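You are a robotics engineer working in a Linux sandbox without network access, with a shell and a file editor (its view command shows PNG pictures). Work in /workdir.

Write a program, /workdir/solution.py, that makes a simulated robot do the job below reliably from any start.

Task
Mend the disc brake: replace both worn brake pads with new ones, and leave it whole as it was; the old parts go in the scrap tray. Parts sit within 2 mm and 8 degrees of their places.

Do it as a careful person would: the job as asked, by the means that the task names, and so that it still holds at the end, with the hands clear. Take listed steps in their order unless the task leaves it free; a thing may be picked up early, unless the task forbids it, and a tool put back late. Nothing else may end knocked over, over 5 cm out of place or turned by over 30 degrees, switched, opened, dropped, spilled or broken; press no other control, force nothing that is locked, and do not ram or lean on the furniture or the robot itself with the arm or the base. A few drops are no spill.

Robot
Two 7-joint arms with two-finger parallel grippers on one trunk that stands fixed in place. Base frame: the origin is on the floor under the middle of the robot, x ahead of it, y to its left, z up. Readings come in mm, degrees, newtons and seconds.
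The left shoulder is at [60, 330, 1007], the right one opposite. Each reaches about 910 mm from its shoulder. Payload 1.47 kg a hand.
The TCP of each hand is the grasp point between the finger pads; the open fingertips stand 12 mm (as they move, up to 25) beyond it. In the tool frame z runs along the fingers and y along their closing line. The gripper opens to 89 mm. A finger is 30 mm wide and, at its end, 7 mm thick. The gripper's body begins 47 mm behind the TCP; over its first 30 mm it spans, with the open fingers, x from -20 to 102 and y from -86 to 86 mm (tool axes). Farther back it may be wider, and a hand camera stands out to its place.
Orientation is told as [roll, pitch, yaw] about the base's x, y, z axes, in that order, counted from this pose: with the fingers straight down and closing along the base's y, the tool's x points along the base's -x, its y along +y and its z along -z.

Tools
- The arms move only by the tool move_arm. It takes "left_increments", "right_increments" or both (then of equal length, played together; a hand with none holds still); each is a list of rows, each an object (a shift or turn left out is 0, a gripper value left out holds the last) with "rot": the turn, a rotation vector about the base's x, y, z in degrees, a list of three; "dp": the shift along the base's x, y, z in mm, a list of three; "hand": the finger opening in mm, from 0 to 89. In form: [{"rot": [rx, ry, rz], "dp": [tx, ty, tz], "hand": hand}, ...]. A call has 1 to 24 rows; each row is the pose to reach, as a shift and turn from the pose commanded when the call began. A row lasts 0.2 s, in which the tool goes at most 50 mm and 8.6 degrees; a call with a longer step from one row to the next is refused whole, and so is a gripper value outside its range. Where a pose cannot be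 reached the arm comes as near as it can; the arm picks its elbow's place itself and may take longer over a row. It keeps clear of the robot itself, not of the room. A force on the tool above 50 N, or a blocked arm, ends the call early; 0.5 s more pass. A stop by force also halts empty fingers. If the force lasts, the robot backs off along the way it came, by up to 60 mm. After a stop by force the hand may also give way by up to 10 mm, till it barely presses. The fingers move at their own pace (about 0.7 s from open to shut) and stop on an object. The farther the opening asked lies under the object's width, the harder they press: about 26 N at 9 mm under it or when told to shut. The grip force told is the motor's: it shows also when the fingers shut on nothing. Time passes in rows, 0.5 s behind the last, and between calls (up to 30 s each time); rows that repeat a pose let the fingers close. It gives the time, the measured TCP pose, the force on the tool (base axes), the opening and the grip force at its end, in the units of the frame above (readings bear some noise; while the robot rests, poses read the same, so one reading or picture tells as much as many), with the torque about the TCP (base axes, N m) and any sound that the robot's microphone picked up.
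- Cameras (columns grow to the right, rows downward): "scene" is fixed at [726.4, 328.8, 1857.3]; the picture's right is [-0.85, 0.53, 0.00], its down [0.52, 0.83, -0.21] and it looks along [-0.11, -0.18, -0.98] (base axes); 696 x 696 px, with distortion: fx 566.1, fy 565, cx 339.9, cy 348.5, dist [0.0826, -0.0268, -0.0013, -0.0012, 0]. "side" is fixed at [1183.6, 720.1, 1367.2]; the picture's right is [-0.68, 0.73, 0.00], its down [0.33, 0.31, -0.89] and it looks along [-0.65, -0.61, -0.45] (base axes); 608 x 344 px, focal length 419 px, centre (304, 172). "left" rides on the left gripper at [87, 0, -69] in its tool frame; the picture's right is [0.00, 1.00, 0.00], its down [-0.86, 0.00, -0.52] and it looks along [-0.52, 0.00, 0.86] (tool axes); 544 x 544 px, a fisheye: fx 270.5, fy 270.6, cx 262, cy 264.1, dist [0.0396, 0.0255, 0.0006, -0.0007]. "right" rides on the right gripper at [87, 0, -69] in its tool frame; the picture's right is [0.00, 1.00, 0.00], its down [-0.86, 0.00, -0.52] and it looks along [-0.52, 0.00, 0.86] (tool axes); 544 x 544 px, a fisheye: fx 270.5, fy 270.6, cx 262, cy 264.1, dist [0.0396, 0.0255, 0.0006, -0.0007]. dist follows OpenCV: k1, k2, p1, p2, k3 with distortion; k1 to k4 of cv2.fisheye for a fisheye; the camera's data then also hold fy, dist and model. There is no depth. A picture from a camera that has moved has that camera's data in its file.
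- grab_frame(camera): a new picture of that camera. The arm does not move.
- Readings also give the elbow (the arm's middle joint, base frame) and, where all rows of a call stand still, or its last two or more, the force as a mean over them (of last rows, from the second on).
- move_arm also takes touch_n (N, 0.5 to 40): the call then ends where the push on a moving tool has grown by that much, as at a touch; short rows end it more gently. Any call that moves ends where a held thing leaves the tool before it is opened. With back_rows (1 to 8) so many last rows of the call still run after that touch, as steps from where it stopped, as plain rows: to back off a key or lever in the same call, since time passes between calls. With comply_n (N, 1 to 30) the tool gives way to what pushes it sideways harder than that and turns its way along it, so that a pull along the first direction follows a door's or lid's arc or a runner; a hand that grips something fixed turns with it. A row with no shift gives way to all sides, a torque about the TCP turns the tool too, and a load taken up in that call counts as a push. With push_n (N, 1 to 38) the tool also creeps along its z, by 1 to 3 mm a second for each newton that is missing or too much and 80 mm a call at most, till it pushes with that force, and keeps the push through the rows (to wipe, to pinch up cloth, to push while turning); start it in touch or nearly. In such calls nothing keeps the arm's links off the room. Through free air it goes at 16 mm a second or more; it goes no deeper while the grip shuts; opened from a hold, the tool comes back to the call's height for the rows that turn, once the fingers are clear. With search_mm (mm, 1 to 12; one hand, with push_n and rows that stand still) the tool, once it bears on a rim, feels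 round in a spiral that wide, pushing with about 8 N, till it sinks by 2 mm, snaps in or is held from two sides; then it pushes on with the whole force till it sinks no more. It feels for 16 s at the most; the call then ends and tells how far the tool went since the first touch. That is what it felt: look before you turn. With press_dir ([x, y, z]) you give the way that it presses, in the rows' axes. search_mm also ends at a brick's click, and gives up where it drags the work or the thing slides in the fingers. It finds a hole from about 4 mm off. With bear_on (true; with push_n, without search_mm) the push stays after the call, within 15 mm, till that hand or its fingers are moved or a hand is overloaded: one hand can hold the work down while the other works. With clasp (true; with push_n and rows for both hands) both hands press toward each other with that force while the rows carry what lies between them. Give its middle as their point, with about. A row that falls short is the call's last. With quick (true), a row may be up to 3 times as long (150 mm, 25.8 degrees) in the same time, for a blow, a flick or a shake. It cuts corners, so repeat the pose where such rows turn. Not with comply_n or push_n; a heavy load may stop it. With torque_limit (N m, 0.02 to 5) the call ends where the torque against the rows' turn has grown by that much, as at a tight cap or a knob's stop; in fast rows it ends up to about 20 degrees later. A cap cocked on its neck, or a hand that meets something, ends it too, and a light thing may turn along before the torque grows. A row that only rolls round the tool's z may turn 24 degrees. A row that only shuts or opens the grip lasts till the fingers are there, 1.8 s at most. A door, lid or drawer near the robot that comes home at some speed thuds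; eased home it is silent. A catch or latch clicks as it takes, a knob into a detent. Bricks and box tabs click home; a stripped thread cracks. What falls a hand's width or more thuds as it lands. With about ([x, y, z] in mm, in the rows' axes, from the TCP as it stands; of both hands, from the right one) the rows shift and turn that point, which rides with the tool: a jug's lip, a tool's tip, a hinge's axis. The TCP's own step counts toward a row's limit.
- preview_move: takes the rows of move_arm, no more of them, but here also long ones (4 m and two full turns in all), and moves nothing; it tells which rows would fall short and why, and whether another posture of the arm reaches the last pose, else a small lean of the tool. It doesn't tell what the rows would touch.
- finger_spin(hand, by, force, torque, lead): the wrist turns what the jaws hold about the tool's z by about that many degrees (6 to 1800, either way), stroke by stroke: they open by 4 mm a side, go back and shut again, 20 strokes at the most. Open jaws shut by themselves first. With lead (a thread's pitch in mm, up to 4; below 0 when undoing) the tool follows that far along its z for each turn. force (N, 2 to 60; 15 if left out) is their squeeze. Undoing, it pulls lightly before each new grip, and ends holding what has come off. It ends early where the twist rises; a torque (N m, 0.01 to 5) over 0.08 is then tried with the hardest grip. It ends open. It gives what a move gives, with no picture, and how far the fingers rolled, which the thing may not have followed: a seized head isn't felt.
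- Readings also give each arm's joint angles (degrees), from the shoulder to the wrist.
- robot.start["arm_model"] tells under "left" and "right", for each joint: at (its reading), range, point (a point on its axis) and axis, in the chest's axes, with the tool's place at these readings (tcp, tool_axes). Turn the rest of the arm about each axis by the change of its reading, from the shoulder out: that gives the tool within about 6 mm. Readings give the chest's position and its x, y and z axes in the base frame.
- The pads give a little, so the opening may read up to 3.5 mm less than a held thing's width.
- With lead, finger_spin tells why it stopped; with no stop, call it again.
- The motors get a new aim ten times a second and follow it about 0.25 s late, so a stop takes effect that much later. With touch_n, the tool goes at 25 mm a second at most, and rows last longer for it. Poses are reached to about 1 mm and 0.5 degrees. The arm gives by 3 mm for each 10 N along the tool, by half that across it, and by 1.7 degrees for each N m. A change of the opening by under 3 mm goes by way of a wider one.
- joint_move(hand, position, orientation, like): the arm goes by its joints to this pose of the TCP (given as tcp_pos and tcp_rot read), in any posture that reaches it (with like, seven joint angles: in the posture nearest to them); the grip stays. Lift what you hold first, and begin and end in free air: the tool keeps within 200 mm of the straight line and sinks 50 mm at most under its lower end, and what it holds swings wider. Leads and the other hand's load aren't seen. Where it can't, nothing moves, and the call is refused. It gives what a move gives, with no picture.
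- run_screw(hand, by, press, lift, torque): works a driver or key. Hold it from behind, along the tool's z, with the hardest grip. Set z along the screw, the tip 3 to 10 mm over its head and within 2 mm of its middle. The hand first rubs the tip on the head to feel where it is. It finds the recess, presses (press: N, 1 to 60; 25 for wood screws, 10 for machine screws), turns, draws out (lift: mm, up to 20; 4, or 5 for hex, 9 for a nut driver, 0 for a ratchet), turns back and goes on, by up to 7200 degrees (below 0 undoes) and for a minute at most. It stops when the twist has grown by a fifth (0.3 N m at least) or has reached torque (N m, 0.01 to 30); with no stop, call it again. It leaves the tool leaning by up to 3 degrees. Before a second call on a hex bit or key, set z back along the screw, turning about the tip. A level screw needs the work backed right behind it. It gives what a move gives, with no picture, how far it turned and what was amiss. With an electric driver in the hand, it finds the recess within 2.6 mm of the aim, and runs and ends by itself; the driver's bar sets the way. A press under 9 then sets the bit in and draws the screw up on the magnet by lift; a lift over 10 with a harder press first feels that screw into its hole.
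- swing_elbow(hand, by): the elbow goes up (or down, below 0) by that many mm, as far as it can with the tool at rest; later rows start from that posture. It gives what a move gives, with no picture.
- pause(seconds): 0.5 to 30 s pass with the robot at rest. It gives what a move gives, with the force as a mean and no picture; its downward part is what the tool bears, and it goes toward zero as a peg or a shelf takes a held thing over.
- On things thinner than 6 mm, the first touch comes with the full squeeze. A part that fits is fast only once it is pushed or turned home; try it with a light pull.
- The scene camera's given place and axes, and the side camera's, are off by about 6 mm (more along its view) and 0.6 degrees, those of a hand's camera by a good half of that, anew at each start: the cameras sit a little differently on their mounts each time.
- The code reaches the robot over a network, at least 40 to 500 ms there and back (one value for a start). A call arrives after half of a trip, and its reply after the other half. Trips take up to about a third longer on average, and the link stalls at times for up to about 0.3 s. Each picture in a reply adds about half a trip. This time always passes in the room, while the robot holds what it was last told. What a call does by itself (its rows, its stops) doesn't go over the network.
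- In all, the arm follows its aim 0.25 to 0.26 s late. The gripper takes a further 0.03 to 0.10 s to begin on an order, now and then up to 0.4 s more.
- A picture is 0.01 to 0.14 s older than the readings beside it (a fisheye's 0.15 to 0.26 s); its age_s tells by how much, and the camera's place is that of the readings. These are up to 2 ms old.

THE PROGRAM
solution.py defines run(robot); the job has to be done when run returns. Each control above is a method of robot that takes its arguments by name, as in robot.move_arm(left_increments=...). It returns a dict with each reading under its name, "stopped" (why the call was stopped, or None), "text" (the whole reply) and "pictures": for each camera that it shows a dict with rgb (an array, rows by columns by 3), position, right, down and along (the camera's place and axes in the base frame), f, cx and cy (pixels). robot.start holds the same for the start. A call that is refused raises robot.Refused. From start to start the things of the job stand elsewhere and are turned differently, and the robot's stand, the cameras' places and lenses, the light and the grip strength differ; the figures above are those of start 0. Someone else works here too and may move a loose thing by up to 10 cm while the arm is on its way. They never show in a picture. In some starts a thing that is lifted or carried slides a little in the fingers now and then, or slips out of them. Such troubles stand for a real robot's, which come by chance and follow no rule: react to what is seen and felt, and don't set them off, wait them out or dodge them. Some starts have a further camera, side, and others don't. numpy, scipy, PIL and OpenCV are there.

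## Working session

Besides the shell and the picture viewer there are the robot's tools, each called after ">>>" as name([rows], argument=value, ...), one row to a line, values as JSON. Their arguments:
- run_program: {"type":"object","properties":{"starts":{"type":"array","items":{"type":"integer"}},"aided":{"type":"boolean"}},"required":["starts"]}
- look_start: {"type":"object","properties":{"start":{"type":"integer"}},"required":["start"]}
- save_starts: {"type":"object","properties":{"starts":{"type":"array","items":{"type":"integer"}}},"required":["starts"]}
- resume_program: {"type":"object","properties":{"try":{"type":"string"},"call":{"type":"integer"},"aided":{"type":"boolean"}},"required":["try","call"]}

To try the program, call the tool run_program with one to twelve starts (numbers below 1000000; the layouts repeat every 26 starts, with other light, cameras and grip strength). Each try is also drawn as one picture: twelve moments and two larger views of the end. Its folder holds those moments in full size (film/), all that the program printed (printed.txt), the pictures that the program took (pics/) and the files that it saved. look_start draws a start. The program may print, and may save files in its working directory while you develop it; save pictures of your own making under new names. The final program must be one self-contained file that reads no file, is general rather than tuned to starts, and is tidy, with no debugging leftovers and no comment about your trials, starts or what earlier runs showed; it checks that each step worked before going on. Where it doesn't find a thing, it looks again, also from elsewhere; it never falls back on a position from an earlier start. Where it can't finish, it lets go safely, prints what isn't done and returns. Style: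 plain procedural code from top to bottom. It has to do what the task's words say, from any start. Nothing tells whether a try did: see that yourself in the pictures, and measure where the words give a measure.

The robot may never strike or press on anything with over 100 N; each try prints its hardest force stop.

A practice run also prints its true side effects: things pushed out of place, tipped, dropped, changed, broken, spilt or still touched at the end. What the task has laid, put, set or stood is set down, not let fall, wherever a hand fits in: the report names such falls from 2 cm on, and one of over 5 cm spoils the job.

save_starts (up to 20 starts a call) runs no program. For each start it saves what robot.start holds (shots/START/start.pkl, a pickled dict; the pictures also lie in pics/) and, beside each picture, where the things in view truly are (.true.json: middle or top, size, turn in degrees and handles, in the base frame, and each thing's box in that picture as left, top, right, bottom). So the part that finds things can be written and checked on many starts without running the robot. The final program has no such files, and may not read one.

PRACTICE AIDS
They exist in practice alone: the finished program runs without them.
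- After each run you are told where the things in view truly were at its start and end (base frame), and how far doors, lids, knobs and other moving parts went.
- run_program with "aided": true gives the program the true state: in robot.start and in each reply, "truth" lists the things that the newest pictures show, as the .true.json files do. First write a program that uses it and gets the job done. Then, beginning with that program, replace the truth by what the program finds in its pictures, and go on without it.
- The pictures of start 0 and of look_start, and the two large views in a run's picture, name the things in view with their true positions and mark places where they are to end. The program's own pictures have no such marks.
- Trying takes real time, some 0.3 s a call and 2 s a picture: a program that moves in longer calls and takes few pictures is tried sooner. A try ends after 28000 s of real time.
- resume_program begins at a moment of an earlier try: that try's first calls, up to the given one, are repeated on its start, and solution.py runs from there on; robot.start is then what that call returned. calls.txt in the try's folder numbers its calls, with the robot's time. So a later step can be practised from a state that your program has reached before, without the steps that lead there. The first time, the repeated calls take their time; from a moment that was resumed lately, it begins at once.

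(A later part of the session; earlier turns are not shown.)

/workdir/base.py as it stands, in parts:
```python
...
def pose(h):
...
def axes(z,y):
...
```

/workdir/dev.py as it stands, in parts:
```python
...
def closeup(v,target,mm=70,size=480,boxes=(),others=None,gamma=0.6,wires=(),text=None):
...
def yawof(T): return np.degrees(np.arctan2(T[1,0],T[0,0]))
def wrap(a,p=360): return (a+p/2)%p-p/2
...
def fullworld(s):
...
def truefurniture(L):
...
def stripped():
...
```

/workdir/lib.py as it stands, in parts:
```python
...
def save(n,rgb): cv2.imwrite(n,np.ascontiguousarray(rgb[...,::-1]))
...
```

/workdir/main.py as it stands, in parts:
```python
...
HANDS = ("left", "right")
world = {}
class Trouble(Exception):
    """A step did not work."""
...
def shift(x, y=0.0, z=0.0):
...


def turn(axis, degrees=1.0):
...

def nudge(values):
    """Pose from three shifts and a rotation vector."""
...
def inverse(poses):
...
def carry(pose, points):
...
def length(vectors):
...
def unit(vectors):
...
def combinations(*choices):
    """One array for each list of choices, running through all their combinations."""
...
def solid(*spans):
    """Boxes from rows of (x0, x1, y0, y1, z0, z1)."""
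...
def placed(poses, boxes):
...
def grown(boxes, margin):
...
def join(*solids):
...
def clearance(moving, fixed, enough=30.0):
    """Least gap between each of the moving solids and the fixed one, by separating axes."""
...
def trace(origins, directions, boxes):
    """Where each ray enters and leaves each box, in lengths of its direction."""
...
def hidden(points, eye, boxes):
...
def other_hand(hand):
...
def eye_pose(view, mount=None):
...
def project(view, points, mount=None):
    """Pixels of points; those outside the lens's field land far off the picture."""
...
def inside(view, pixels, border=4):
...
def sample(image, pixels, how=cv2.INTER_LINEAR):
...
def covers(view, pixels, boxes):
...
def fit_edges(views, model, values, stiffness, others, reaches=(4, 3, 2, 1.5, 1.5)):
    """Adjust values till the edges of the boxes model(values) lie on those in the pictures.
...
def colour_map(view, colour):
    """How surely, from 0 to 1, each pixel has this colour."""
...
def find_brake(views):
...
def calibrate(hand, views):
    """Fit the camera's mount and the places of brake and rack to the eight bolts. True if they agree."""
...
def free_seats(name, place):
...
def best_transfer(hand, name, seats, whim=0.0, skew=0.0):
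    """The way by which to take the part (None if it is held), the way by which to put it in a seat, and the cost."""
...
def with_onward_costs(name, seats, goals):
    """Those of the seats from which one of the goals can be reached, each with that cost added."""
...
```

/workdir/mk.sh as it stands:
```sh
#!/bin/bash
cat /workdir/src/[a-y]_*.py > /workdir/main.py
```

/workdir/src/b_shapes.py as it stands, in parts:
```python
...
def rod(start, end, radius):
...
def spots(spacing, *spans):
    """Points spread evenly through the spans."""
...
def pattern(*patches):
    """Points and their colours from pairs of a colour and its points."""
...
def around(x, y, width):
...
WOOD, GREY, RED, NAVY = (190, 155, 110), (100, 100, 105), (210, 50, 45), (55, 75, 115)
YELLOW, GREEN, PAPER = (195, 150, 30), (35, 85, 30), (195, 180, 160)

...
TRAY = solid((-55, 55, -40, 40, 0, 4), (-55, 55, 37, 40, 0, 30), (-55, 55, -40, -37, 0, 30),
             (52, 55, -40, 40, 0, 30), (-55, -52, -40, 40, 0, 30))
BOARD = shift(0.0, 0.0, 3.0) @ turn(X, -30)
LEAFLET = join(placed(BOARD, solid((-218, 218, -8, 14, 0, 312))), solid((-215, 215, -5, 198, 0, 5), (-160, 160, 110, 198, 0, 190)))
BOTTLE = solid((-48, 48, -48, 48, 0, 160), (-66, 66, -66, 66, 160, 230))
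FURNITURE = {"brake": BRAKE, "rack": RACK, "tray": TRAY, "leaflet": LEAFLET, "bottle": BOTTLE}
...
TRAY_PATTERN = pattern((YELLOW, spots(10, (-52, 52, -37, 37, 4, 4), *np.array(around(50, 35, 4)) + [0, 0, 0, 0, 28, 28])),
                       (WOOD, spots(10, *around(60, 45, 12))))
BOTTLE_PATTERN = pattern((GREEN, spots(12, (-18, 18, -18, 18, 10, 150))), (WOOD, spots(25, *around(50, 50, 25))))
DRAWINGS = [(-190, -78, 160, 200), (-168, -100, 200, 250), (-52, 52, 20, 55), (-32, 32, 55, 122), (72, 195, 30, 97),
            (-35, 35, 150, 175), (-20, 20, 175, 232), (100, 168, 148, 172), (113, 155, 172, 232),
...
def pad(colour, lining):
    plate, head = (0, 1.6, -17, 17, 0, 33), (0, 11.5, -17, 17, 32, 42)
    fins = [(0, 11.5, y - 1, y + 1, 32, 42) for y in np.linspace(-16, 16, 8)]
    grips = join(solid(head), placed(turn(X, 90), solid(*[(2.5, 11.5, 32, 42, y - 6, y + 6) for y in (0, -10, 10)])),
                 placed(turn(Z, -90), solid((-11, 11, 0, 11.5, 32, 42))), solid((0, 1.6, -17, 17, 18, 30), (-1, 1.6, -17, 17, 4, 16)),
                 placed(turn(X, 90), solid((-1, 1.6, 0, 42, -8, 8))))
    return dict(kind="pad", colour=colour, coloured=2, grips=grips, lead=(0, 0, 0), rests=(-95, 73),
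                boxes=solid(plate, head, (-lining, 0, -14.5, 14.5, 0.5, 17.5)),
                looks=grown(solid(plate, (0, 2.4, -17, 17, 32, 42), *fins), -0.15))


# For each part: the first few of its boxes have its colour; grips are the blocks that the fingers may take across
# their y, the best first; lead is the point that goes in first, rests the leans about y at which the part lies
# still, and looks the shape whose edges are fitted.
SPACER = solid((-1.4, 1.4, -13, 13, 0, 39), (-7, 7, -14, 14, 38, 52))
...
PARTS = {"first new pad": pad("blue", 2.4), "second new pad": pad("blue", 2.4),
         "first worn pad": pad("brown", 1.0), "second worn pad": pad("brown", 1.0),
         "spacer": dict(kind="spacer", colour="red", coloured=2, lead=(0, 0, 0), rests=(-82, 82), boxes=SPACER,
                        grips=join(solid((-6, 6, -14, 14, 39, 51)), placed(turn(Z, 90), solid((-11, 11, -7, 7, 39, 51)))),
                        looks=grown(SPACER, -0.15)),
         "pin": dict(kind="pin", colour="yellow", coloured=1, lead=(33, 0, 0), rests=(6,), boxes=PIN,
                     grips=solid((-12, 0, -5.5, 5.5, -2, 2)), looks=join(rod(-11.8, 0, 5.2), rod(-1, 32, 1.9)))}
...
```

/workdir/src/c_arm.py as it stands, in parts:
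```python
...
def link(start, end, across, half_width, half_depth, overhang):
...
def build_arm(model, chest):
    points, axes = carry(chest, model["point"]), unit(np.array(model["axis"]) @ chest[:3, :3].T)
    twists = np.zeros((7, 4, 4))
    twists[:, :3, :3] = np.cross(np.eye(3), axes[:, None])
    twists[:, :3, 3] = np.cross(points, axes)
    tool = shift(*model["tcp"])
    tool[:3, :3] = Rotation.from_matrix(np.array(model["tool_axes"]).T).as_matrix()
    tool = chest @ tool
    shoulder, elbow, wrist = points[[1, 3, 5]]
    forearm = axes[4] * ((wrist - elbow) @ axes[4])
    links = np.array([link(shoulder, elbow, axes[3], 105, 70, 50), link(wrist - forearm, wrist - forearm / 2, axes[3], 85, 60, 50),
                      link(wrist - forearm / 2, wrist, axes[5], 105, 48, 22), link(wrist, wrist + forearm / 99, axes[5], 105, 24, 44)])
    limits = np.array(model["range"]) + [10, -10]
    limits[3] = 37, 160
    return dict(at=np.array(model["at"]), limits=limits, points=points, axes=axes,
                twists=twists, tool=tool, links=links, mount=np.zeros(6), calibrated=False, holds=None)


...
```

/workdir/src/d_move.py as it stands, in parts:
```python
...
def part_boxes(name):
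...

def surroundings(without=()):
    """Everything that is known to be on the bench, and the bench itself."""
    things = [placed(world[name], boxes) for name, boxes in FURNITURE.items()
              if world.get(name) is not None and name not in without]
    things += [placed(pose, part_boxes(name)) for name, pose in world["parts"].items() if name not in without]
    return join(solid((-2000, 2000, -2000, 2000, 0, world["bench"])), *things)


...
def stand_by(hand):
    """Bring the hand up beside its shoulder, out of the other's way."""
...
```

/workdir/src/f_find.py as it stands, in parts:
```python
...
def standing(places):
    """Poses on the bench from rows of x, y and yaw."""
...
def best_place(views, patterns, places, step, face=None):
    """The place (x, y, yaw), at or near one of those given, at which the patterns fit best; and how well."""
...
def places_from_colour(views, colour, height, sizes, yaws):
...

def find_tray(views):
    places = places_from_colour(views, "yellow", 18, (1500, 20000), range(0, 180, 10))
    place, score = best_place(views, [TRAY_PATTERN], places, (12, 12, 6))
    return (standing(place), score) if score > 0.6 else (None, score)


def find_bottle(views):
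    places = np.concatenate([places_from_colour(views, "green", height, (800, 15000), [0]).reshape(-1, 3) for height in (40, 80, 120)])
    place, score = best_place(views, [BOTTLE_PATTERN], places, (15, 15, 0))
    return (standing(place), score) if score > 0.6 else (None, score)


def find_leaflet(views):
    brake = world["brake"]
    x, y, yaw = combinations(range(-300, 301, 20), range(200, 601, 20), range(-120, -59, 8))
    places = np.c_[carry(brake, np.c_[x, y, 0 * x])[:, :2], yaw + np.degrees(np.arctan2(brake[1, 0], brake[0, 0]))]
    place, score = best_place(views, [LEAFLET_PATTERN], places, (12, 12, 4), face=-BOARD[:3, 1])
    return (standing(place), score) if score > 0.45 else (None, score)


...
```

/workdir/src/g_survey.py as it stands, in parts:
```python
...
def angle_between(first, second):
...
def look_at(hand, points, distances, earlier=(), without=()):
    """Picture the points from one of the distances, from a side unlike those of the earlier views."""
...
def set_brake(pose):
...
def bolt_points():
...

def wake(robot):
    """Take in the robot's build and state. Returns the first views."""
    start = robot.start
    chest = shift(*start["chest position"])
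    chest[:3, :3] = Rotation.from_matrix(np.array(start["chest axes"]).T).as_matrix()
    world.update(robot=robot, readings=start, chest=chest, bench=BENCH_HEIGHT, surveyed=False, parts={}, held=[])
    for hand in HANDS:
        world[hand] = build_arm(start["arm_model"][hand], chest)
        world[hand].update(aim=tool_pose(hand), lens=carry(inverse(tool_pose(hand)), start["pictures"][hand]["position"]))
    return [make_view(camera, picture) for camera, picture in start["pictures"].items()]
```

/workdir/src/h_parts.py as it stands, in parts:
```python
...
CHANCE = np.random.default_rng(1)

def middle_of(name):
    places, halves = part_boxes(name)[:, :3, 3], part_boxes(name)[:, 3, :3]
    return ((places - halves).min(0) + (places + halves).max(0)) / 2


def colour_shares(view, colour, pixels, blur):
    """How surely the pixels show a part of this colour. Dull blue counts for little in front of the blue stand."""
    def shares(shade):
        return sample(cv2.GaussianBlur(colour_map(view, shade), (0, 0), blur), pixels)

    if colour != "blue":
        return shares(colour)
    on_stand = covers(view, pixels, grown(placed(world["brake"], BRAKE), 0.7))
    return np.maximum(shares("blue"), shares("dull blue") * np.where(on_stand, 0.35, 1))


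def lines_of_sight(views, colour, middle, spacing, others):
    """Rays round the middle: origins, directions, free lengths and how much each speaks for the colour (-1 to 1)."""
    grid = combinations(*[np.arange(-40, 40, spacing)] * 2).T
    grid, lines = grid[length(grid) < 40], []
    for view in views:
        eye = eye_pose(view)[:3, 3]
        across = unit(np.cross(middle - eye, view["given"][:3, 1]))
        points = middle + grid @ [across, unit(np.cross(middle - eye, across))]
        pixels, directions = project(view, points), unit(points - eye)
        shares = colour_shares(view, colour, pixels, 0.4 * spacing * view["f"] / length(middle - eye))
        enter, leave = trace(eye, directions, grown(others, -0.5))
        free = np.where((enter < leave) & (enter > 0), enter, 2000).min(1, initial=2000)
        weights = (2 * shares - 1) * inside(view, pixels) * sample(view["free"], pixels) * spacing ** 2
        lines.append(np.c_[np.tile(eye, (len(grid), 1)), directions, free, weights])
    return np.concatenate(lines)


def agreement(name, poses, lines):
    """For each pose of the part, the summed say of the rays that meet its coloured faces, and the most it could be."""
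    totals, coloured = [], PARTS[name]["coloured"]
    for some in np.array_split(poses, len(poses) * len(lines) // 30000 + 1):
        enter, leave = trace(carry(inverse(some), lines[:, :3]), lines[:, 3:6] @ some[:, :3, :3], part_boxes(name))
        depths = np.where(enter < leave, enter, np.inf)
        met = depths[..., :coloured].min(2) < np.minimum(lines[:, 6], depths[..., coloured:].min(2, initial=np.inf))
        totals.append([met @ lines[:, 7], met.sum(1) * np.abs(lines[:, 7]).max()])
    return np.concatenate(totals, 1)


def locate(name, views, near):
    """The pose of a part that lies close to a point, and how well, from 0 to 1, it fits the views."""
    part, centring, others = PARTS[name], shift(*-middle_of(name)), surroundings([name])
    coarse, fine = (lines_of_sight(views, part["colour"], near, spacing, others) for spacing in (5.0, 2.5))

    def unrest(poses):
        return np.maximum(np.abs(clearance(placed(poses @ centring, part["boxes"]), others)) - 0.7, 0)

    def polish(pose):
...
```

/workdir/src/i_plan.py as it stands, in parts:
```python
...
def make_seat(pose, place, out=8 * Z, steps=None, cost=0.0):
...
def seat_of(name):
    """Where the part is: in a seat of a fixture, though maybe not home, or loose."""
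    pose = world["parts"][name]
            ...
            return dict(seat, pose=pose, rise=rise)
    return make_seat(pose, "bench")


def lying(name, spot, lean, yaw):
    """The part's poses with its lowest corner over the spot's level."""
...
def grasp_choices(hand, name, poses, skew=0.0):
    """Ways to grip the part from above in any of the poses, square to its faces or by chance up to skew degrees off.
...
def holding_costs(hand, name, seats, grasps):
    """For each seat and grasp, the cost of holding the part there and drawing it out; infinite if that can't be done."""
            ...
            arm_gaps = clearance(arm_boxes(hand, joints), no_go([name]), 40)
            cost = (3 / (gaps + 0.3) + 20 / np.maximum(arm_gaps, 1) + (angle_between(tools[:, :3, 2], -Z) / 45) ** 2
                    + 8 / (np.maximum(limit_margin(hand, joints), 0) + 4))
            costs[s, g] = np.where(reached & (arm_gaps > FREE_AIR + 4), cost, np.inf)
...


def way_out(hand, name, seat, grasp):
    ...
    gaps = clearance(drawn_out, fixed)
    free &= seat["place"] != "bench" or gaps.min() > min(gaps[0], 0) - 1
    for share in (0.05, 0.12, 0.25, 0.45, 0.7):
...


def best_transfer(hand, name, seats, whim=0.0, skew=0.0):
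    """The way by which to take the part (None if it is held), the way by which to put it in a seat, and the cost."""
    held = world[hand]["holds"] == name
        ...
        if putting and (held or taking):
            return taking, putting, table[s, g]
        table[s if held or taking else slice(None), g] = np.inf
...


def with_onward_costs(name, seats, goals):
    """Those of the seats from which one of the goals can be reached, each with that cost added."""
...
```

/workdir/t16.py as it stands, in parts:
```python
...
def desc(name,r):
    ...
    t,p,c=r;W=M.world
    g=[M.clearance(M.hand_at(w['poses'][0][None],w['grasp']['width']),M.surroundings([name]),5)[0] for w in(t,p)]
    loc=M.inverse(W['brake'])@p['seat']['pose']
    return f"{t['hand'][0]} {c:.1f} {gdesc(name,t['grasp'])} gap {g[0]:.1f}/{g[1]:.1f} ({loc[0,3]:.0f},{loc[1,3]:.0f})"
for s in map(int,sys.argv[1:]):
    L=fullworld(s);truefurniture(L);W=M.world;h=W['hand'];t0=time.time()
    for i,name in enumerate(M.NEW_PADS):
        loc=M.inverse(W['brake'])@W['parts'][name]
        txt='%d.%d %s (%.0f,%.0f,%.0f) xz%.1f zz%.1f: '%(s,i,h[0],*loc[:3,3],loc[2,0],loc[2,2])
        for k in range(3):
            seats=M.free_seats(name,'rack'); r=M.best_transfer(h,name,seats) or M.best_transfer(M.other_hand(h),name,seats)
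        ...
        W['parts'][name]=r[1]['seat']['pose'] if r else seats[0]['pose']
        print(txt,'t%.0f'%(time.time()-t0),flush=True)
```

View /workdir/v/a.png

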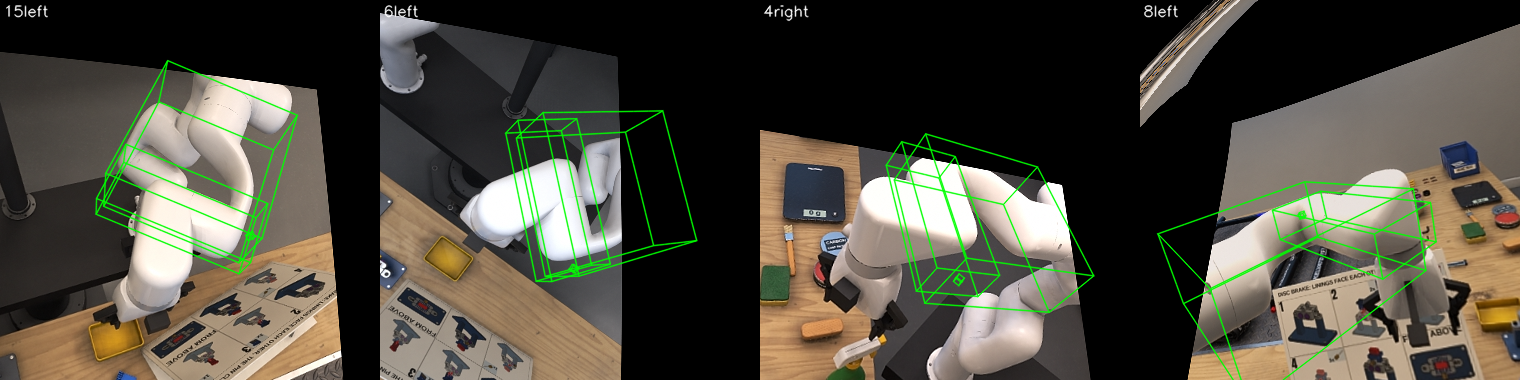

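```bash
cd /workdir && python3 - <<'E'
p='src/c_arm.py';s=open(p).read()
old=s[s.index("    forearm = axes[4]"):s.index("    limits = np.array")]
new='''    forearm, bend = axes[4] * ((wrist - elbow) @ axes[4]), wrist + 27 * np.sign(shoulder[1]) * axes[5]
    links = np.array([link(shoulder, elbow, axes[3], 105, 70, 50), link(wrist - forearm, wrist - forearm / 2, axes[3], 85, 60, 50),
                      link(bend - forearm / 2, bend, axes[5], 78, 48, 22), link(bend, bend + forearm / 99, axes[5], 78, 24, 44)])
'''
s=s.replace(old,new)
open(p,'w').write(s)
p='src/b_shapes.py';s=open(p).read()
s=s.replace("BOTTLE = solid((-48, 48, -48, 48, 0, 160), (-66, 66, -66, 66, 160, 230))","BOTTLE = placed(turn(Y, -90), join(rod(0, 165, 42), rod(165, 228, 62)))")
open(p,'w').write(s)
s=open('t16.py').read()
s=s.replace("truefurniture(L);","truefurniture(L);stripped();").replace("w['grasp']['width'])","w['grasp']['width'],w['grasp']['opening'])")
a=s.index("        for k in range(3):");b=s.index("        print(txt")
s=s[:a]+'''        def anyhand(seats):
            for sk in (0,12,24):
                for k in (h,M.other_hand(h)):
                    r=M.best_transfer(k,name,seats,skew=sk)
                    if r: return r
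        for k in range(4):
            seats=M.free_seats(name,'rack'); r=M.best_transfer(h,name,seats) or M.best_transfer(M.other_hand(h),name,seats)
            if r: txt+=desc(name,r); break
            allb=M.free_seats(name,'bench');sp=M.with_onward_costs(name,allb,seats); r=anyhand(sp) or anyhand(allb); txt+='via(%d) '%len(sp)+desc(name,r)+' | '
            if not r: break
            W['parts'][name]=r[1]['seat']['pose']
        if r:
            W['parts'][name]=r[1]['seat']['pose'];seats=M.free_seats(name,'brake');r=M.best_transfer(h,name,seats) or M.best_transfer(M.other_hand(h),name,seats)
            txt+=' ok' if r else ' NOBRAKE'
        W['parts'][name]=r[1]['seat']['pose'] if r else M.free_seats(name,'brake')[0]['pose']
'''+s[b:]
s=s.replace(" (%.0f,%.0f,%.0f) xz%.1f zz%.1f: '%(s,i,h[0],*loc[:3,3],loc[2,0],loc[2,2])",": '%(s,i,h[0])").replace(" gap {g[0]:.1f}/{g[1]:.1f}"," {g[0]:.1f}")
open('t16.py','w').write(s)
E
./mk.sh; (OMP_NUM_THREADS=1 python3 t16.py $(seq 0 12) > o0 2>&1 &  OMP_NUM_THREADS=1 python3 t16.py $(seq 13 25) > o1 2>&1; wait); cat o0 o1 | sed 's/g0 th45f b4 a-10 1.6/STD/; s/,-125)/)/' | cut -c1-190
```

```text
0.0 r: via(32) r 13.9 g1 th90f b4 a-4 1.5 (101,-137) | r 8.1 STD (-40) ok t7
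0.1 r: via(33) r 16.0 g0 th120 b1 a-10 1.6 (90,-134) | r 8.1 STD (-40) ok t14
1.0 r: via(60) r 15.0 g2 th90f b4 a-3 2.0 (101,-137) | r 9.0 g0 th30f b4 a-10 1.3 (-83) ok t7
1.1 r: via(60) r 15.1 g0 th105f b2 a7 3.1 (90,-134) | r 8.8 g0 th30f b4 a-10 1.3 (-83) ok t13
2.0 r: via(52) r 19.7 g6 th90f b1 a-10 1.2 (-150,16) | r 8.0 STD (-40) ok t7
2.1 r: r 10.2 g5 th-45 b-5 a3 0.8 (-39) ok t7
3.0 l: via(65) l 13.3 g0 th90 b2 a7 2.9 (-68,-5) | l 7.9 STD (-40) ok t6
3.1 l: via(65) l 13.1 g1 th90f b4 a-4 2.8 (-71,6) | l 7.9 STD (-40) ok t12
4.0 r: via(53) r 13.8 g0 th105f b2 a7 2.8 (-115,15) | r 7.9 STD (-40) ok t5
4.1 r: r 9.8 g0 th-60f b2 a7 1.9 (-39) ok t6
5.0 r: via(28) r 18.7 g1 th120 b-3 a-1 2.4 (101,-137) | r 8.9 g0 th30f b4 a-10 1.3 (-40) ok t6
5.1 r: via(32) r 19.6 g3 th90 b4 a3 0.7 (90,106) | l 10.5 g0 th60 b4 a10 1.4 (-40) ok t13
6.0 r: r 11.6 g0 th45f b1 a-10 1.3 (-40) ok t1
6.1 r: via(63) r 13.7 g0 th90f b2 a-7 2.9 (101,-137) | r 8.1 STD (-40) ok t8
7.0 r: via(39) r 15.9 g2 th60f b-3 a-1 5.0 (90,-177) | r 8.7 STD (-40) ok t7
7.1 r: via(53) r 14.2 g0 th105f b2 a7 2.5 (90,-134) | r 8.1 STD (-40) ok t15
8.0 r: via(54) r 19.4 g3 th75 b1 a-3 1.7 (-139,67) | r 8.8 g0 th30f b4 a-10 1.3 (-83) ok t6
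8.1 r: l 9.3 g0 th45f b2 a-10 1.5 (-40) ok t7
9.0 r: r 10.2 g0 th45f b2 a-10 1.5 (-40) ok t1
9.1 r: r 8.2 g0 th45f b4 a-10 1.4 (-40) ok t2
10.0 r: via(37) r 14.0 g2 th90f b4 a3 2.4 (85,-135) | r 8.3 STD (-84) ok t7
10.1 r: l 8.9 g0 th45f b2 a-10 1.8 (-84) ok t8
11.0 r: via(20) r 14.9 g0 th120f b2 a10 4.7 (131,14) | r 8.1 STD (-40) ok t6
11.1 r: via(26) r 16.5 g3 th120 b-3 a-1 5.0 (101,-136) | r 8.2 STD (-40) ok t12
12.0 r: via(40) r 13.8 g0 th90 b2 a7 2.6 (-101,74) | r 7.9 STD (-40) ok t8
12.1 r: r 12.4 g0 th45f b1 a-10 0.4 (-40) ok t8
13.0 r: via(58) r 13.8 g1 th90 b4 a0 2.0 (90,16) | r 8.6 g0 th30f b4 a-10 1.3 (-83) ok t8
13.1 r: via(57) r 14.3 g1 th90f b4 a3 2.6 (101,-137) | r 8.7 g0 th30f b4 a-10 1.3 (-83) ok t14
14.0 r: via(50) r 13.8 g0 th105 b2 a-4 3.1 (90,-134) | r 8.0 STD (-40) ok t6
14.1 r: via(51) NONE |  t17
15.0 r: via(52) r 14.2 g3 th90 b4 a3 2.6 (90,106) | l 10.2 g0 th60 b4 a10 1.5 (-40) ok t7
15.1 r: via(58) r 14.6 g0 th105 b2 a-7 2.7 (90,-134) | r 8.7 g0 th30f b4 a-10 1.3 (-83) ok t14
16.0 r: via(46) r 14.6 g1 th90 b4 a4 1.9 (90,46) | r 8.8 g0 th30f b4 a-10 1.3 (-83) ok t6
16.1 r: via(46) r 17.0 g1 th75 b-0 a-3 1.8 (90,106) | via(46) r 13.8 g1 th90 b4 a0 2.3 (90,46) | r 8.8 g0 th30f b4 a-10 1.3 (-83) ok t18
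17.0 r: via(53) r 15.1 g0 th105f b1 a7 2.7 (90,-134) | r 8.6 g0 th30f b4 a-10 1.3 (-83) ok t7
17.1 r: via(53) r 14.7 g3 th90 b2 a3 2.8 (101,-137) | r 8.7 g0 th30f b4 a-10 1.3 (-83) ok t14
18.0 l: l 5.7 g4 th0f b13 a-4 1.9 (-83) ok t1
18.1 l: l 10.3 g0 th45f b1 a-10 1.8 (-40) ok t2
19.0 r: via(45) r 15.1 g3 th105 b-0 a3 2.5 (-160,14) | r 8.0 STD (-40) ok t7
19.1 r: l 8.0 g0 th45f b4 a-10 1.4 (-40) ok t8
20.0 r: via(60) r 14.9 g2 th90f b4 a-3 1.7 (101,-137) | r 8.8 g0 th30f b4 a-10 1.3 (-83) ok t7
20.1 r: r 9.7 g0 th30f b2 a-10 1.1 (-83) ok t8
21.0 r: via(33) r 18.5 g0 th120 b2 a-10 2.1 (161,13) | l 7.9 STD (-40) ok t7
21.1 r: via(30) r 16.9 g3 th105 b-0 a3 2.6 (101,-137) | r 8.9 g0 th30f b4 a-10 1.3 (-40) ok t13
22.0 r: via(45) r 13.2 g1 th90 b4 a0 2.5 (130,79) | r 8.2 STD (-40) ok t6
22.1 r: via(45) r 14.7 g0 th105f b2 a7 3.6 (130,79) | r 8.1 STD (-84) ok t11
23.0 l: l 11.5 g0 th60 b4 a10 0.6 (-40) ok t1
23.1 l: l 10.9 g0 th45f b1 a-10 1.3 (-40) ok t2
24.0 r: via(31) r 14.1 g0 th90f b2 a0 2.7 (85,-134) | r 8.0 STD (-84) ok t7
24.1 r: via(31) r 16.7 g1 th105 b-2 a-0 2.3 (165,10) | r 8.0 STD (-84) ok t13
25.0 r: via(48) NONE |  t16
25.1 r: r 14.1 g5 th-45 b1 a-10 0.5 (-39) ok t16
```

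```bash
cd /workdir && python3 - <<'E'
p='src/h_parts.py';s=open(p).read()
old=s[s.index("def middle_of(name):"):s.index("def colour_shares")]
s=s.replace(old,'''def middle_of(name):
    """The middle of the part's coloured portion."""
    boxes = part_boxes(name)[:PARTS[name]["coloured"]]
    return ((boxes[:, :3, 3] - boxes[:, 3, :3]).min(0) + (boxes[:, :3, 3] + boxes[:, 3, :3]).max(0)) / 2


def alike(name):
    """The other things of the part's colour."""
    colour = PARTS[name]["colour"]
    return join(placed(world["tray"], TRAY) if colour == "yellow" else join(),
                *[placed(pose, part_boxes(other)) for other, pose in world["parts"].items()
                  if other != name and PARTS[other]["colour"] == colour])


''')
old=s[s.index("def lines_of_sight"):s.index("def agreement")]
s=s.replace(old,'''def lines_of_sight(name, views, middle, spacing):
    """Rays round the middle: origins, directions, free lengths and how much each speaks for the part (-1 to 1)."""
    grid = combinations(*[np.arange(-40, 40, spacing)] * 2).T
    grid, lines = grid[length(grid) < 40], []
    for view in views:
        eye = eye_pose(view)[:3, 3]
        across = unit(np.cross(middle - eye, view["given"][:3, 1]))
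        points = middle + grid @ [across, unit(np.cross(middle - eye, across))]
        pixels, directions = project(view, points), unit(points - eye)
        shares = colour_shares(view, PARTS[name]["colour"], pixels, 0.4 * spacing * view["f"] / length(middle - eye))
        enter, leave = trace(eye, directions, grown(surroundings([name]), -0.5))
        free = np.where((enter < leave) & (enter > 0), enter, 2000).min(1, initial=2000)
        weights = (2 * shares - 1) * inside(view, pixels) * sample(view["free"], pixels) * spacing ** 2
        weights[(weights > 0) & covers(view, pixels, grown(alike(name), 0.5))] = 0
        lines.append(np.c_[np.tile(eye, (len(grid), 1)), directions, free, weights])
    return np.concatenate(lines)


''')
s=s.replace("met.sum(1) * np.abs(lines[:, 7]).max()])","met @ (lines[:, 7] != 0).astype(float) * np.abs(lines[:, 7]).max()])")
old=s[s.index("def locate("):]
s=s.replace(old,'''def shows(name, view, pose):
    """How well, from -1 to 1, a view bears out that the part has this pose; 0 if it can't tell."""
    total, most = agreement(name, pose[None], lines_of_sight(name, [view], carry(pose, middle_of(name)), 1.5))[:, 0]
    return total / max(most, 60)


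def fit_part(name, views, frames, mounting, freedom):
    """The frame, near one of those given, in which the mounted part fits the views best; and how well, from 0 to 1.

    The frames vary by the three shifts and turns that freedom marks. A wholly free part has to rest on something.
    """
    part, others, free = PARTS[name], surroundings([name]), np.eye(6)[np.array(freedom, bool)]
    middle = carry(frames @ mounting, middle_of(name)[None]).mean((0, 1))
    coarse, fine = (lines_of_sight(name, views, middle, spacing) for spacing in part["grain"] * np.array([2, 1]))

    def unrest(frames):
        return all(freedom) * np.maximum(np.abs(clearance(placed(frames @ mounting, part["boxes"]), others)) - 0.7, 0)

    def jostle(*shape):
        return CHANCE.normal(size=shape + (6,)) * [1, 1, 1, 3, 3, 3] * freedom

    def polish(frame):
        values, share = fit_edges(views, lambda values: placed(frame @ nudge(values @ free) @ mounting, part["looks"]),
                                  np.zeros(len(free)), free @ np.repeat([0.3, 0.1], 3), others)
        frame = frame @ nudge(values @ free)
        total, most = agreement(name, frame[None] @ mounting, fine)[:, 0]
        return frame, share * max(total, 0) / max(most, 100) / (1 + 0.1 * unrest(frame[None])[0])

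    found, scores = [polish(frames[0])], agreement(name, frames @ mounting, coarse)[0]
    for keep, spread, lines in ((80, 3, coarse), (60, 3, coarse), (40, 2, coarse), (30, 1.5, coarse),
                                (16, 1, fine), (10, 0.7, fine), (8, 0.5, fine), (6, 0.3, fine)):
        steps = jostle(keep, 24) * spread * (np.arange(24) > 0)[:, None]
        trials = (frames[np.argsort(-scores)[:keep], None] @ nudge(steps)).reshape(-1, 4, 4)
        scores = (agreement(name, trials @ mounting, lines)[0] * (1 - 0.02 / spread * unrest(trials))).reshape(keep, 24)
        frames, scores = trials[24 * np.arange(keep) + scores.argmax(1)], scores.max(1)
    if name == "pin" and all(freedom):
        frames = join(frames, shift(*frames[scores.argmax(), :3, 3]) @ turn(Z, range(0, 360, 10)) @ turn(Y, 5))
    found += [polish(frame) for frame in frames]
    for _ in range(6):
        found.append(polish(max(found, key=lambda entry: entry[1])[0] @ nudge(jostle())))
    world['dbg']=np.array([f[1] for f in found])
    return max(found, key=lambda entry: entry[1])


def locate(name, views, near):
    """The pose of a part that lies close to a point, and how well, from 0 to 1, it fits the views."""
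    frames, centring = shift(*(near + CHANCE.normal(0, 3, (5000, 3))).T), shift(*-middle_of(name))
    frames[:, :3, :3] = Rotation.from_quat(CHANCE.normal(size=(5000, 4))).as_matrix()
    if name in world["parts"] and length(carry(world["parts"][name], middle_of(name)) - near) < 20:
        frames[0] = world["parts"][name] @ inverse(centring)
    frame, quality = fit_part(name, views, frames, centring, [1] * 6)
    if name == "pin":
        frame = frame @ turn(X, np.degrees(np.arctan2(-frame[2, 1], frame[2, 2])))
    return frame @ centring, quality


def likeliest_place(name, views, centre, reach, rejected=()):
    """The point within reach of the centre at which the views agree best on the part's colour, or None."""
    steps, heights = np.arange(-reach, reach, 4.0), np.array([4.0, 14, 26, 44, 100])
    points = combinations(heights + world["bench"], steps + centre[0], steps + centre[1]).T[:, [1, 2, 0]].reshape(len(heights), -1, 3)
    votes, voters = np.zeros((2,) + points.shape[:2])
    for view in views:
        eye, pixels = eye_pose(view)[:3, 3], project(view, points)
        weights = inside(view, pixels) * sample(view["free"], pixels) * 250 / length(points - eye)
        weights[:3] *= ~hidden(points[1], eye, surroundings([name]))
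        shares = sample(colour_map(view, PARTS[name]["colour"]), pixels)
        shares[shares > 0] *= ~covers(view, pixels[shares > 0], grown(alike(name), 3))
        votes, voters = votes + weights * shares, voters + weights
    blur = part_boxes(name)[0, 3, 1] / 8 * np.array([0, 1, 1])
    votes, voters = (gaussian_filter(values.reshape(len(heights), len(steps), -1), blur).ravel() for values in (votes, voters))
    points = points.reshape(-1, 3)
    scores = votes / (voters + 0.3) - length(points - centre) / 3000
    for height, thing, span in ((44, "rack", 160), (100, "brake", 55)):
        scores[(points[:, 2] == world["bench"] + height) & (length((points - world[thing][:3, 3])[:, :2]) > span)] = 0
    for point in rejected:
        scores[length((points - point)[:, :2]) < 25] = 0
    return points[scores.argmax()] if scores.max() > 0.08 else None
''')
open(p,'w').write(s)

p='src/b_shapes.py';s=open(p).read()
s=s.replace('coloured=2, grips=grips,','coloured=2, grain=2.5, grips=grips,').replace('colour="red", coloured=2,','colour="red", coloured=2, grain=2.0,').replace('coloured=1, lead','coloured=1, grain=1.5, lead')
s=s.replace("# For each part: the first few of its boxes have its colour; grips are the blocks that the fingers may take across\n# their y, the best first; lead is the point that goes in first, rests the leans about y at which the part lies\n# still, and looks the shape whose edges are fitted.","# For each part: the first few of its boxes have its colour, which is sampled by the grain; grips are the blocks that\n# the fingers may take across their y, the best first; lead is the point that goes in first, rests the leans about y\n# at which the part lies still, and looks the shape whose edges are fitted.")
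open(p,'w').write(s)

p='src/i_plan.py';s=open(p).read()
s=s.replace('''            cost = (3 / (gaps + 0.3) + 20 / np.maximum(arm_gaps, 1) + (angle_between(tools[:, :3, 2], -Z) / 45) ** 2
''','''            lean = angle_between(tools[:, :3, 2], -Z) / 45
            cost = (3 / (gaps + 0.3) + 20 / np.maximum(arm_gaps, 1) + lean ** 2 + lean ** 6 / 2
''')
s=s.replace('''    return make_seat(pose, "bench")


def lying''','''    in_tray = np.abs(carry(inverse(world["tray"]) @ pose, middle_of(name))) < TRAY[0, 3, :3] + [-6, -6, 28]
    return make_seat(pose, "tray" if in_tray.all() else "bench")


def lying''')
s=s.replace('''free &= seat["place"] != "bench" or gaps''','''free &= seat["steps"] is not None or gaps''')
old=s[s.index("def with_onward_costs"):]
s=s.replace(old,'''def with_onward_costs(hand, name, seats, goals):
    """The seats, each with the cost added of going on from it to one of the goals; a high one where that can't be done."""
    grasps = grasp_choices(hand, name, np.array([goal["pose"] for goal in goals]).reshape(-1, 4, 4))
    costs = holding_costs(hand, name, goals, grasps) + np.array([goal["cost"] for goal in goals])[:, None]
    costs = grasps["cost"] + costs.min(0, initial=np.inf)
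    onward = (holding_costs(hand, name, seats, grasps[np.isfinite(costs)]) + costs[np.isfinite(costs)]).min(1, initial=40)
    return [dict(seat, cost=seat["cost"] + cost) for seat, cost in zip(seats, onward)]


def next_transfer(name, place, whim, park=False):
    """The ways for the part's next move toward the place: straight there, or else to the rack or bench for a new grip.

    The brake is served from the rack alone, where the part stands square. With park, the place itself is left out.
    """
    holder, now = holder_of(name), seat_of(name)["place"]
    stations = {"brake": ["brake", "rack", "bench"], "rack": ["rack", "bench"], "tray": ["tray", "bench"], "bench": ["bench"]}[place]
    if park or (place == "brake" and (holder or now not in ("brake", "rack"))):
        stations = stations[1:] or stations
    hands = [holder] if holder else [world["best hand"], other_hand(world["best hand"])]
    for skew, hand, station in itertools.product((0,) if holder else (0, 10, 18, 25, 25), hands, stations):
        if station != now or station != "rack" or place == "rack" or holder:
            seats = free_seats(name, station)
            if station == "bench":
                seats = with_onward_costs(world["best hand"], name, seats, free_seats(name, "tray" if place == "tray" else "rack"))
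            ways = best_transfer(hand, name, seats, whim, skew)
            if ways:
                return ways
    raise Trouble("there is no way to move the %s" % name)
''')
s=s.replace('''    """The way by which to take the part (None if it is held), the way by which to put it in a seat, and the cost."""''','''    """The way by which to take the part (None if it is held) and the way by which to put it in a seat; or None."""''').replace("return taking, putting, table[s, g]","return taking, putting")
open(p,'w').write(s)

p='src/d_move.py';s=open(p).read()
s=s.replace('''def surroundings(without=()):''','''def holder_of(name):
    return next((hand for hand in HANDS if world[hand]["holds"] == name), None)


def surroundings(without=()):''')
s=s.replace('''for name, pose in world["parts"].items() if name not in without]''','''for name, pose in world["parts"].items()
               if name not in without and not holder_of(name)]''')
open(p,'w').write(s)
p='src/g_survey.py';s=open(p).read()
s=s.replace(", parts={}, held=[])",", parts={}, unsure=set(), hand=None)").replace("\n\n\n\ndef wake","\n\n\ndef wake")
s+='''

def use(hand):
    """Make this the working hand: the other stands by, and this one's camera is gauged on the bolts once."""
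    if world["hand"] != hand:
        stand_by(other_hand(hand))
        world["hand"] = hand
    if world["surveyed"] and not world[hand]["calibrated"]:
        views = []
        for _ in range(9):
            views.append(look_at(hand, bolt_points(), (210, 260, 330), views))
            if len(views) >= 5:
                if hand == world["best hand"]:
                    set_brake(find_brake(views)[0])
                if calibrate(hand, views):
                    world[hand]["calibrated"] = True
                    world["survey"] += views
                    return
        raise Trouble("the bolts of brake and rack can't be made out")
'''
open(p,'w').write(s)
E
cat src/g_survey.py | sed -n 28,75p
```

```text
            travel(hand, joints[choice])
            return picture_at_rest(hand)
    raise Trouble("the %s hand finds no place to look from" % hand)


def picture_at_rest(hand):
    world["readings"] = world["robot"].pause(seconds=0.5)
    return dict(take_picture(hand), tool=tool_pose(hand))


def set_brake(pose):
    world["brake"], world["rack"] = pose, pose @ RACK_BESIDE_BRAKE
    world["parts"].update(zip(WORN_PADS, pose @ SEATS["brake", "pad"][0]))
    world["parts"].update({name: pose @ SEATS["brake", name][0][0] for name in ("spacer", "pin")})


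def bolt_points():
    return np.concatenate([carry(world[name], points) for name, points in BOLTS.items()])


def wake(robot):
    """Take in the robot's build and state. Returns the first views."""
    start = robot.start
    chest = shift(*start["chest position"])
    chest[:3, :3] = Rotation.from_matrix(np.array(start["chest axes"]).T).as_matrix()
    world.update(robot=robot, readings=start, chest=chest, bench=BENCH_HEIGHT, surveyed=False, parts={}, unsure=set(), hand=None)
    for hand in HANDS:
        world[hand] = build_arm(start["arm_model"][hand], chest)
        world[hand].update(aim=tool_pose(hand), lens=carry(inverse(tool_pose(hand)), start["pictures"][hand]["position"]))
    return [make_view(camera, picture) for camera, picture in start["pictures"].items()]


def use(hand):
    """Make this the working hand: the other stands by, and this one's camera is gauged on the bolts once."""
    if world["hand"] != hand:
        stand_by(other_hand(hand))
        world["hand"] = hand
    if world["surveyed"] and not world[hand]["calibrated"]:
        views = []
        for _ in range(9):
            views.append(look_at(hand, bolt_points(), (210, 260, 330), views))
            if len(views) >= 5:
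                if hand == world["best hand"]:
                    set_brake(find_brake(views)[0])
                if calibrate(hand, views):
                    world[hand]["calibrated"] = True
                    world["survey"] += views
                    return
```

```bash
cd /workdir && python3 - <<'E'
p='src/g_survey.py';s=open(p).read()
s=s[:s.index("\n\ndef use(hand)")]+'''

def use(hand):
    """Make this the working hand; the other stands by."""
    if world["hand"] != hand:
        stand_by(other_hand(hand))
        world["hand"] = hand
'''
open(p,'w').write(s)
E
./mk.sh; cat > t25.py <<'E'
from dev import *
ims=[]
for s in (0,22,5,13):
    L=fullworld(s);W=M.world
    for v in L['over']+L['cal'][:2]:
        ims.append(closeup(v,W['bottle'][:3,3]+[0,0,100],330,230,gamma=0.8,text=f"{s} {v['camera']}"))
save('v/a.png',grid(ims,5))
E
python3 t25.py
```

```text
(no output)
```

View /workdir/v/a.png

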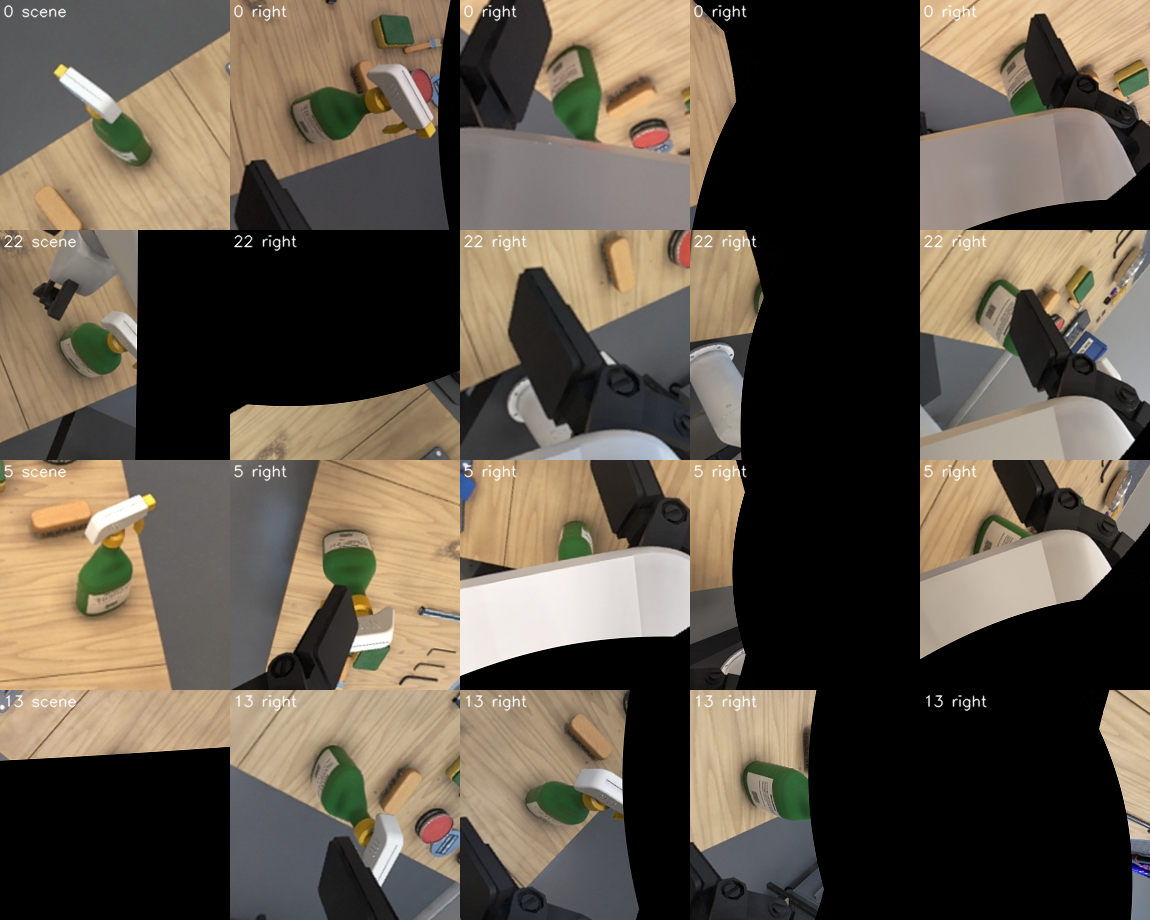

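```bash
cd /workdir && python3 - <<'E'
p='src/b_shapes.py';s=open(p).read()
old=s[s.index("BOTTLE_PATTERN ="):s.index("DRAWINGS =")]
s=s.replace(old,'''BOTTLE_PATTERN = pattern((GREEN, spots(8, (-14, 14, -14, 14, 84, 124), (-8, 8, -8, 8, 124, 150))), (YELLOW, spots(5, (-7, 7, -7, 7, 166, 176))),
                         (WHITE, spots(6, (-9, 9, -9, 9, 198, 220))), (PAPER, spots(16, *around(45, 45, 16)) + [0, 0, 110]))
''').replace("YELLOW, GREEN, PAPER = (195, 150, 30), (35, 85, 30), (195, 180, 160)","YELLOW, GREEN, PAPER, WHITE = (195, 150, 30), (35, 85, 30), (195, 180, 160), (235, 230, 225)")
open(p,'w').write(s)
p='src/f_find.py';s=open(p).read()
old=s[s.index("def find_tray"):s.index("def find_leaflet")]
s=s.replace(old,'''def find_tray(views):
    places = places_from_colour(views, "yellow", 18, (1500, 20000), range(0, 180, 10))
    place, score = best_place(views, [TRAY_PATTERN], places, (12, 12, 6))
    if score < 0.6:
        return None, score
    near = [view for view in views if view["camera"] in HANDS] or views
    place = fit_edges(near, lambda place: placed(standing(place), TRAY_LOOKS), place, 0.05, join(), (10, 7, 5, 3, 2, 2))[0]
    return standing(place), score


def find_bottle(views):
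    places = np.concatenate([places_from_colour(views, "green", height, (500, 15000), [0]).reshape(-1, 3) for height in (70, 110)])
    place, score = best_place(views, [BOTTLE_PATTERN], places, (15, 15, 0))
    return (standing(place), score) if score > 0.6 else (None, score)


''')
open(p,'w').write(s)
p='src/b_shapes.py';s=open(p).read()
s=s.replace("BOARD = shift(","TRAY_LOOKS = solid((-55, 55, -32, 32, 0, 30), (-47, 47, -40, 40, 0, 30))\nBOARD = shift(")
open(p,'w').write(s)
E
./mk.sh; cat > t26.py <<'E'
from dev import *
import sys
for s in map(int,sys.argv[1:]):
    L=fullworld(s);W=M.world;B=M.inverse(W['brake']);V=L['start']+L['over']
    b,sb=M.find_bottle(V);b2,sb2=M.find_bottle(V+L['cal'])
    t,st=M.find_tray(V);t2,st2=M.find_tray(V+L['cal']);old=W['tray'];truefurniture(L);T=M.inverse(W['tray'])
    f=lambda t:'None' if t is None else '(%.0f,%.0f,%.0f)'%(*(T@t)[:2,3],wrap(yawof(T@t),180))
    g=lambda b:'None' if b is None else '(%.0f,%.0f)'%tuple((B@b)[:2,3])
    print(s,'bottle',g(b),'%.2f'%sb,g(b2),'%.2f'%sb2,'tray',f(old),f(t),f(t2),'%.2f'%st2,flush=True)
E
(OMP_NUM_THREADS=1 python3 t26.py $(seq 0 12) > o0 2>&1 &  OMP_NUM_THREADS=1 python3 t26.py $(seq 13 25) > o1 2>&1; wait); cat o0 o1
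```

```text
0 bottle (216,-136) 1.18 (206,-144) 1.39 tray (-1,-1,0) (3,-2,-1) (1,0,0) 1.25
1 bottle (204,-138) 1.25 (204,-138) 1.39 tray (-1,-6,-0) (1,-2,3) (1,-2,3) 1.32
2 bottle (210,-140) 1.32 (209,-140) 1.33 tray (-1,-9,-0) (2,2,-1) (0,1,-1) 1.24
3 bottle (210,-147) 1.43 (210,-147) 1.43 tray (-8,1,-1) (4,3,-0) (0,-2,-1) 1.26
4 bottle (211,-143) 1.27 (210,-143) 1.39 tray (-1,3,0) (-1,-0,-1) (1,1,-4) 1.22
5 bottle (224,-140) 1.50 (224,-140) 1.50 tray (17,-11,0) (3,-3,-3) (9,1,8) 1.13
6 bottle (199,-139) 1.51 (201,-140) 1.52 tray (-8,0,0) (3,1,-3) (2,0,-0) 1.21
7 bottle (203,-138) 1.32 (203,-140) 1.40 tray (-2,0,0) (-0,1,3) (-1,-0,0) 1.43
8 bottle (202,-145) 1.41 (202,-145) 1.41 tray (-1,-12,82) (-0,1,-6) (-2,1,3) 0.93
9 bottle (208,-148) 1.26 (210,-150) 1.35 tray (-8,-11,0) (2,-3,4) (2,-3,4) 1.26
10 bottle (199,-129) 1.30 (199,-129) 1.31 tray (10,-3,-0) (-0,1,-2) (-1,-2,2) 1.31
11 bottle (211,-135) 1.26 (211,-136) 1.38 tray (-5,-10,1) (-1,-1,5) (-2,0,4) 1.21
12 bottle (214,-134) 1.45 (214,-134) 1.49 tray (-9,-2,1) (3,2,-1) (1,-0,2) 1.24
13 bottle (203,-135) 1.32 (203,-135) 1.34 tray (-6,2,-0) (3,0,-4) (1,-2,-1) 1.25
14 bottle (205,-144) 1.52 (206,-145) 1.58 tray (12,3,0) (5,-1,-3) (3,1,-0) 1.16
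15 bottle (210,-141) 1.13 (210,-144) 1.30 tray (0,13,-0) (-2,-4,0) (-1,-2,-1) 1.16
16 bottle (209,-136) 1.34 (209,-138) 1.37 tray (-9,1,-0) (-1,-1,3) (-1,-2,1) 1.24
17 bottle (205,-135) 1.14 (204,-133) 1.18 tray (10,6,1) (-1,3,5) (1,-0,-0) 1.24
18 bottle (208,-140) 1.32 (206,-140) 1.33 tray (4,-1,0) (0,0,0) (-1,-2,2) 1.42
19 bottle (208,-136) 1.14 (208,-136) 1.17 tray (-7,2,-1) (4,-1,0) (-1,-4,3) 1.18
20 bottle (204,-134) 1.24 (202,-136) 1.37 tray (-2,3,0) (3,1,-4) (2,-0,-0) 1.16
21 bottle (202,-140) 1.25 (202,-140) 1.37 tray (-14,-0,1) (0,-1,3) (-2,-1,3) 1.31
22 bottle (202,-145) 0.89 (204,-144) 1.00 tray (-14,-11,-1) (-1,2,3) (-0,1,-1) 1.17
23 bottle (211,-139) 1.45 (211,-139) 1.46 tray (-5,12,-0) (0,-3,-2) (-2,0,-1) 1.20
24 bottle (206,-143) 1.38 (206,-143) 1.39 tray (-17,-23,-1) (3,-22,4) (-0,0,0) 1.14
25 bottle (202,-136) 1.41 (204,-139) 1.47 tray (1,-5,0) (-1,-3,2) (-1,-0,-0) 1.35
```

```bash
cd /workdir && cat > t27.py <<'E'
from dev import *
ims=[]
for s in (0,8,13,24):
    L=fullworld(s);truefurniture(L);W=M.world;c=W['tray'][:3,3]+[0,0,15]
    vs=[v for v in L['cal']+L['pad0']+L['pad1']+L['over'][1:] if M.inside(v,M.project(v,M.carry(W['tray'],M.combinations((-55,55),(-40,40),[15]).T))).all() and M.sample(v['free'],M.project(v,c[None]))[0]]
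    vs.sort(key=lambda v:np.linalg.norm(v['given'][:3,3]-c))
    for v in vs[:2]: ims.append(closeup(v,c,160,380,gamma=0.8,wires=[M.placed(W['tray'],M.solid((-55,55,-40,40,0,30)))],text=f"{s}"))
save('v/a.png',grid(ims,4))
E
python3 t27.py
```

```text
(no output)
```

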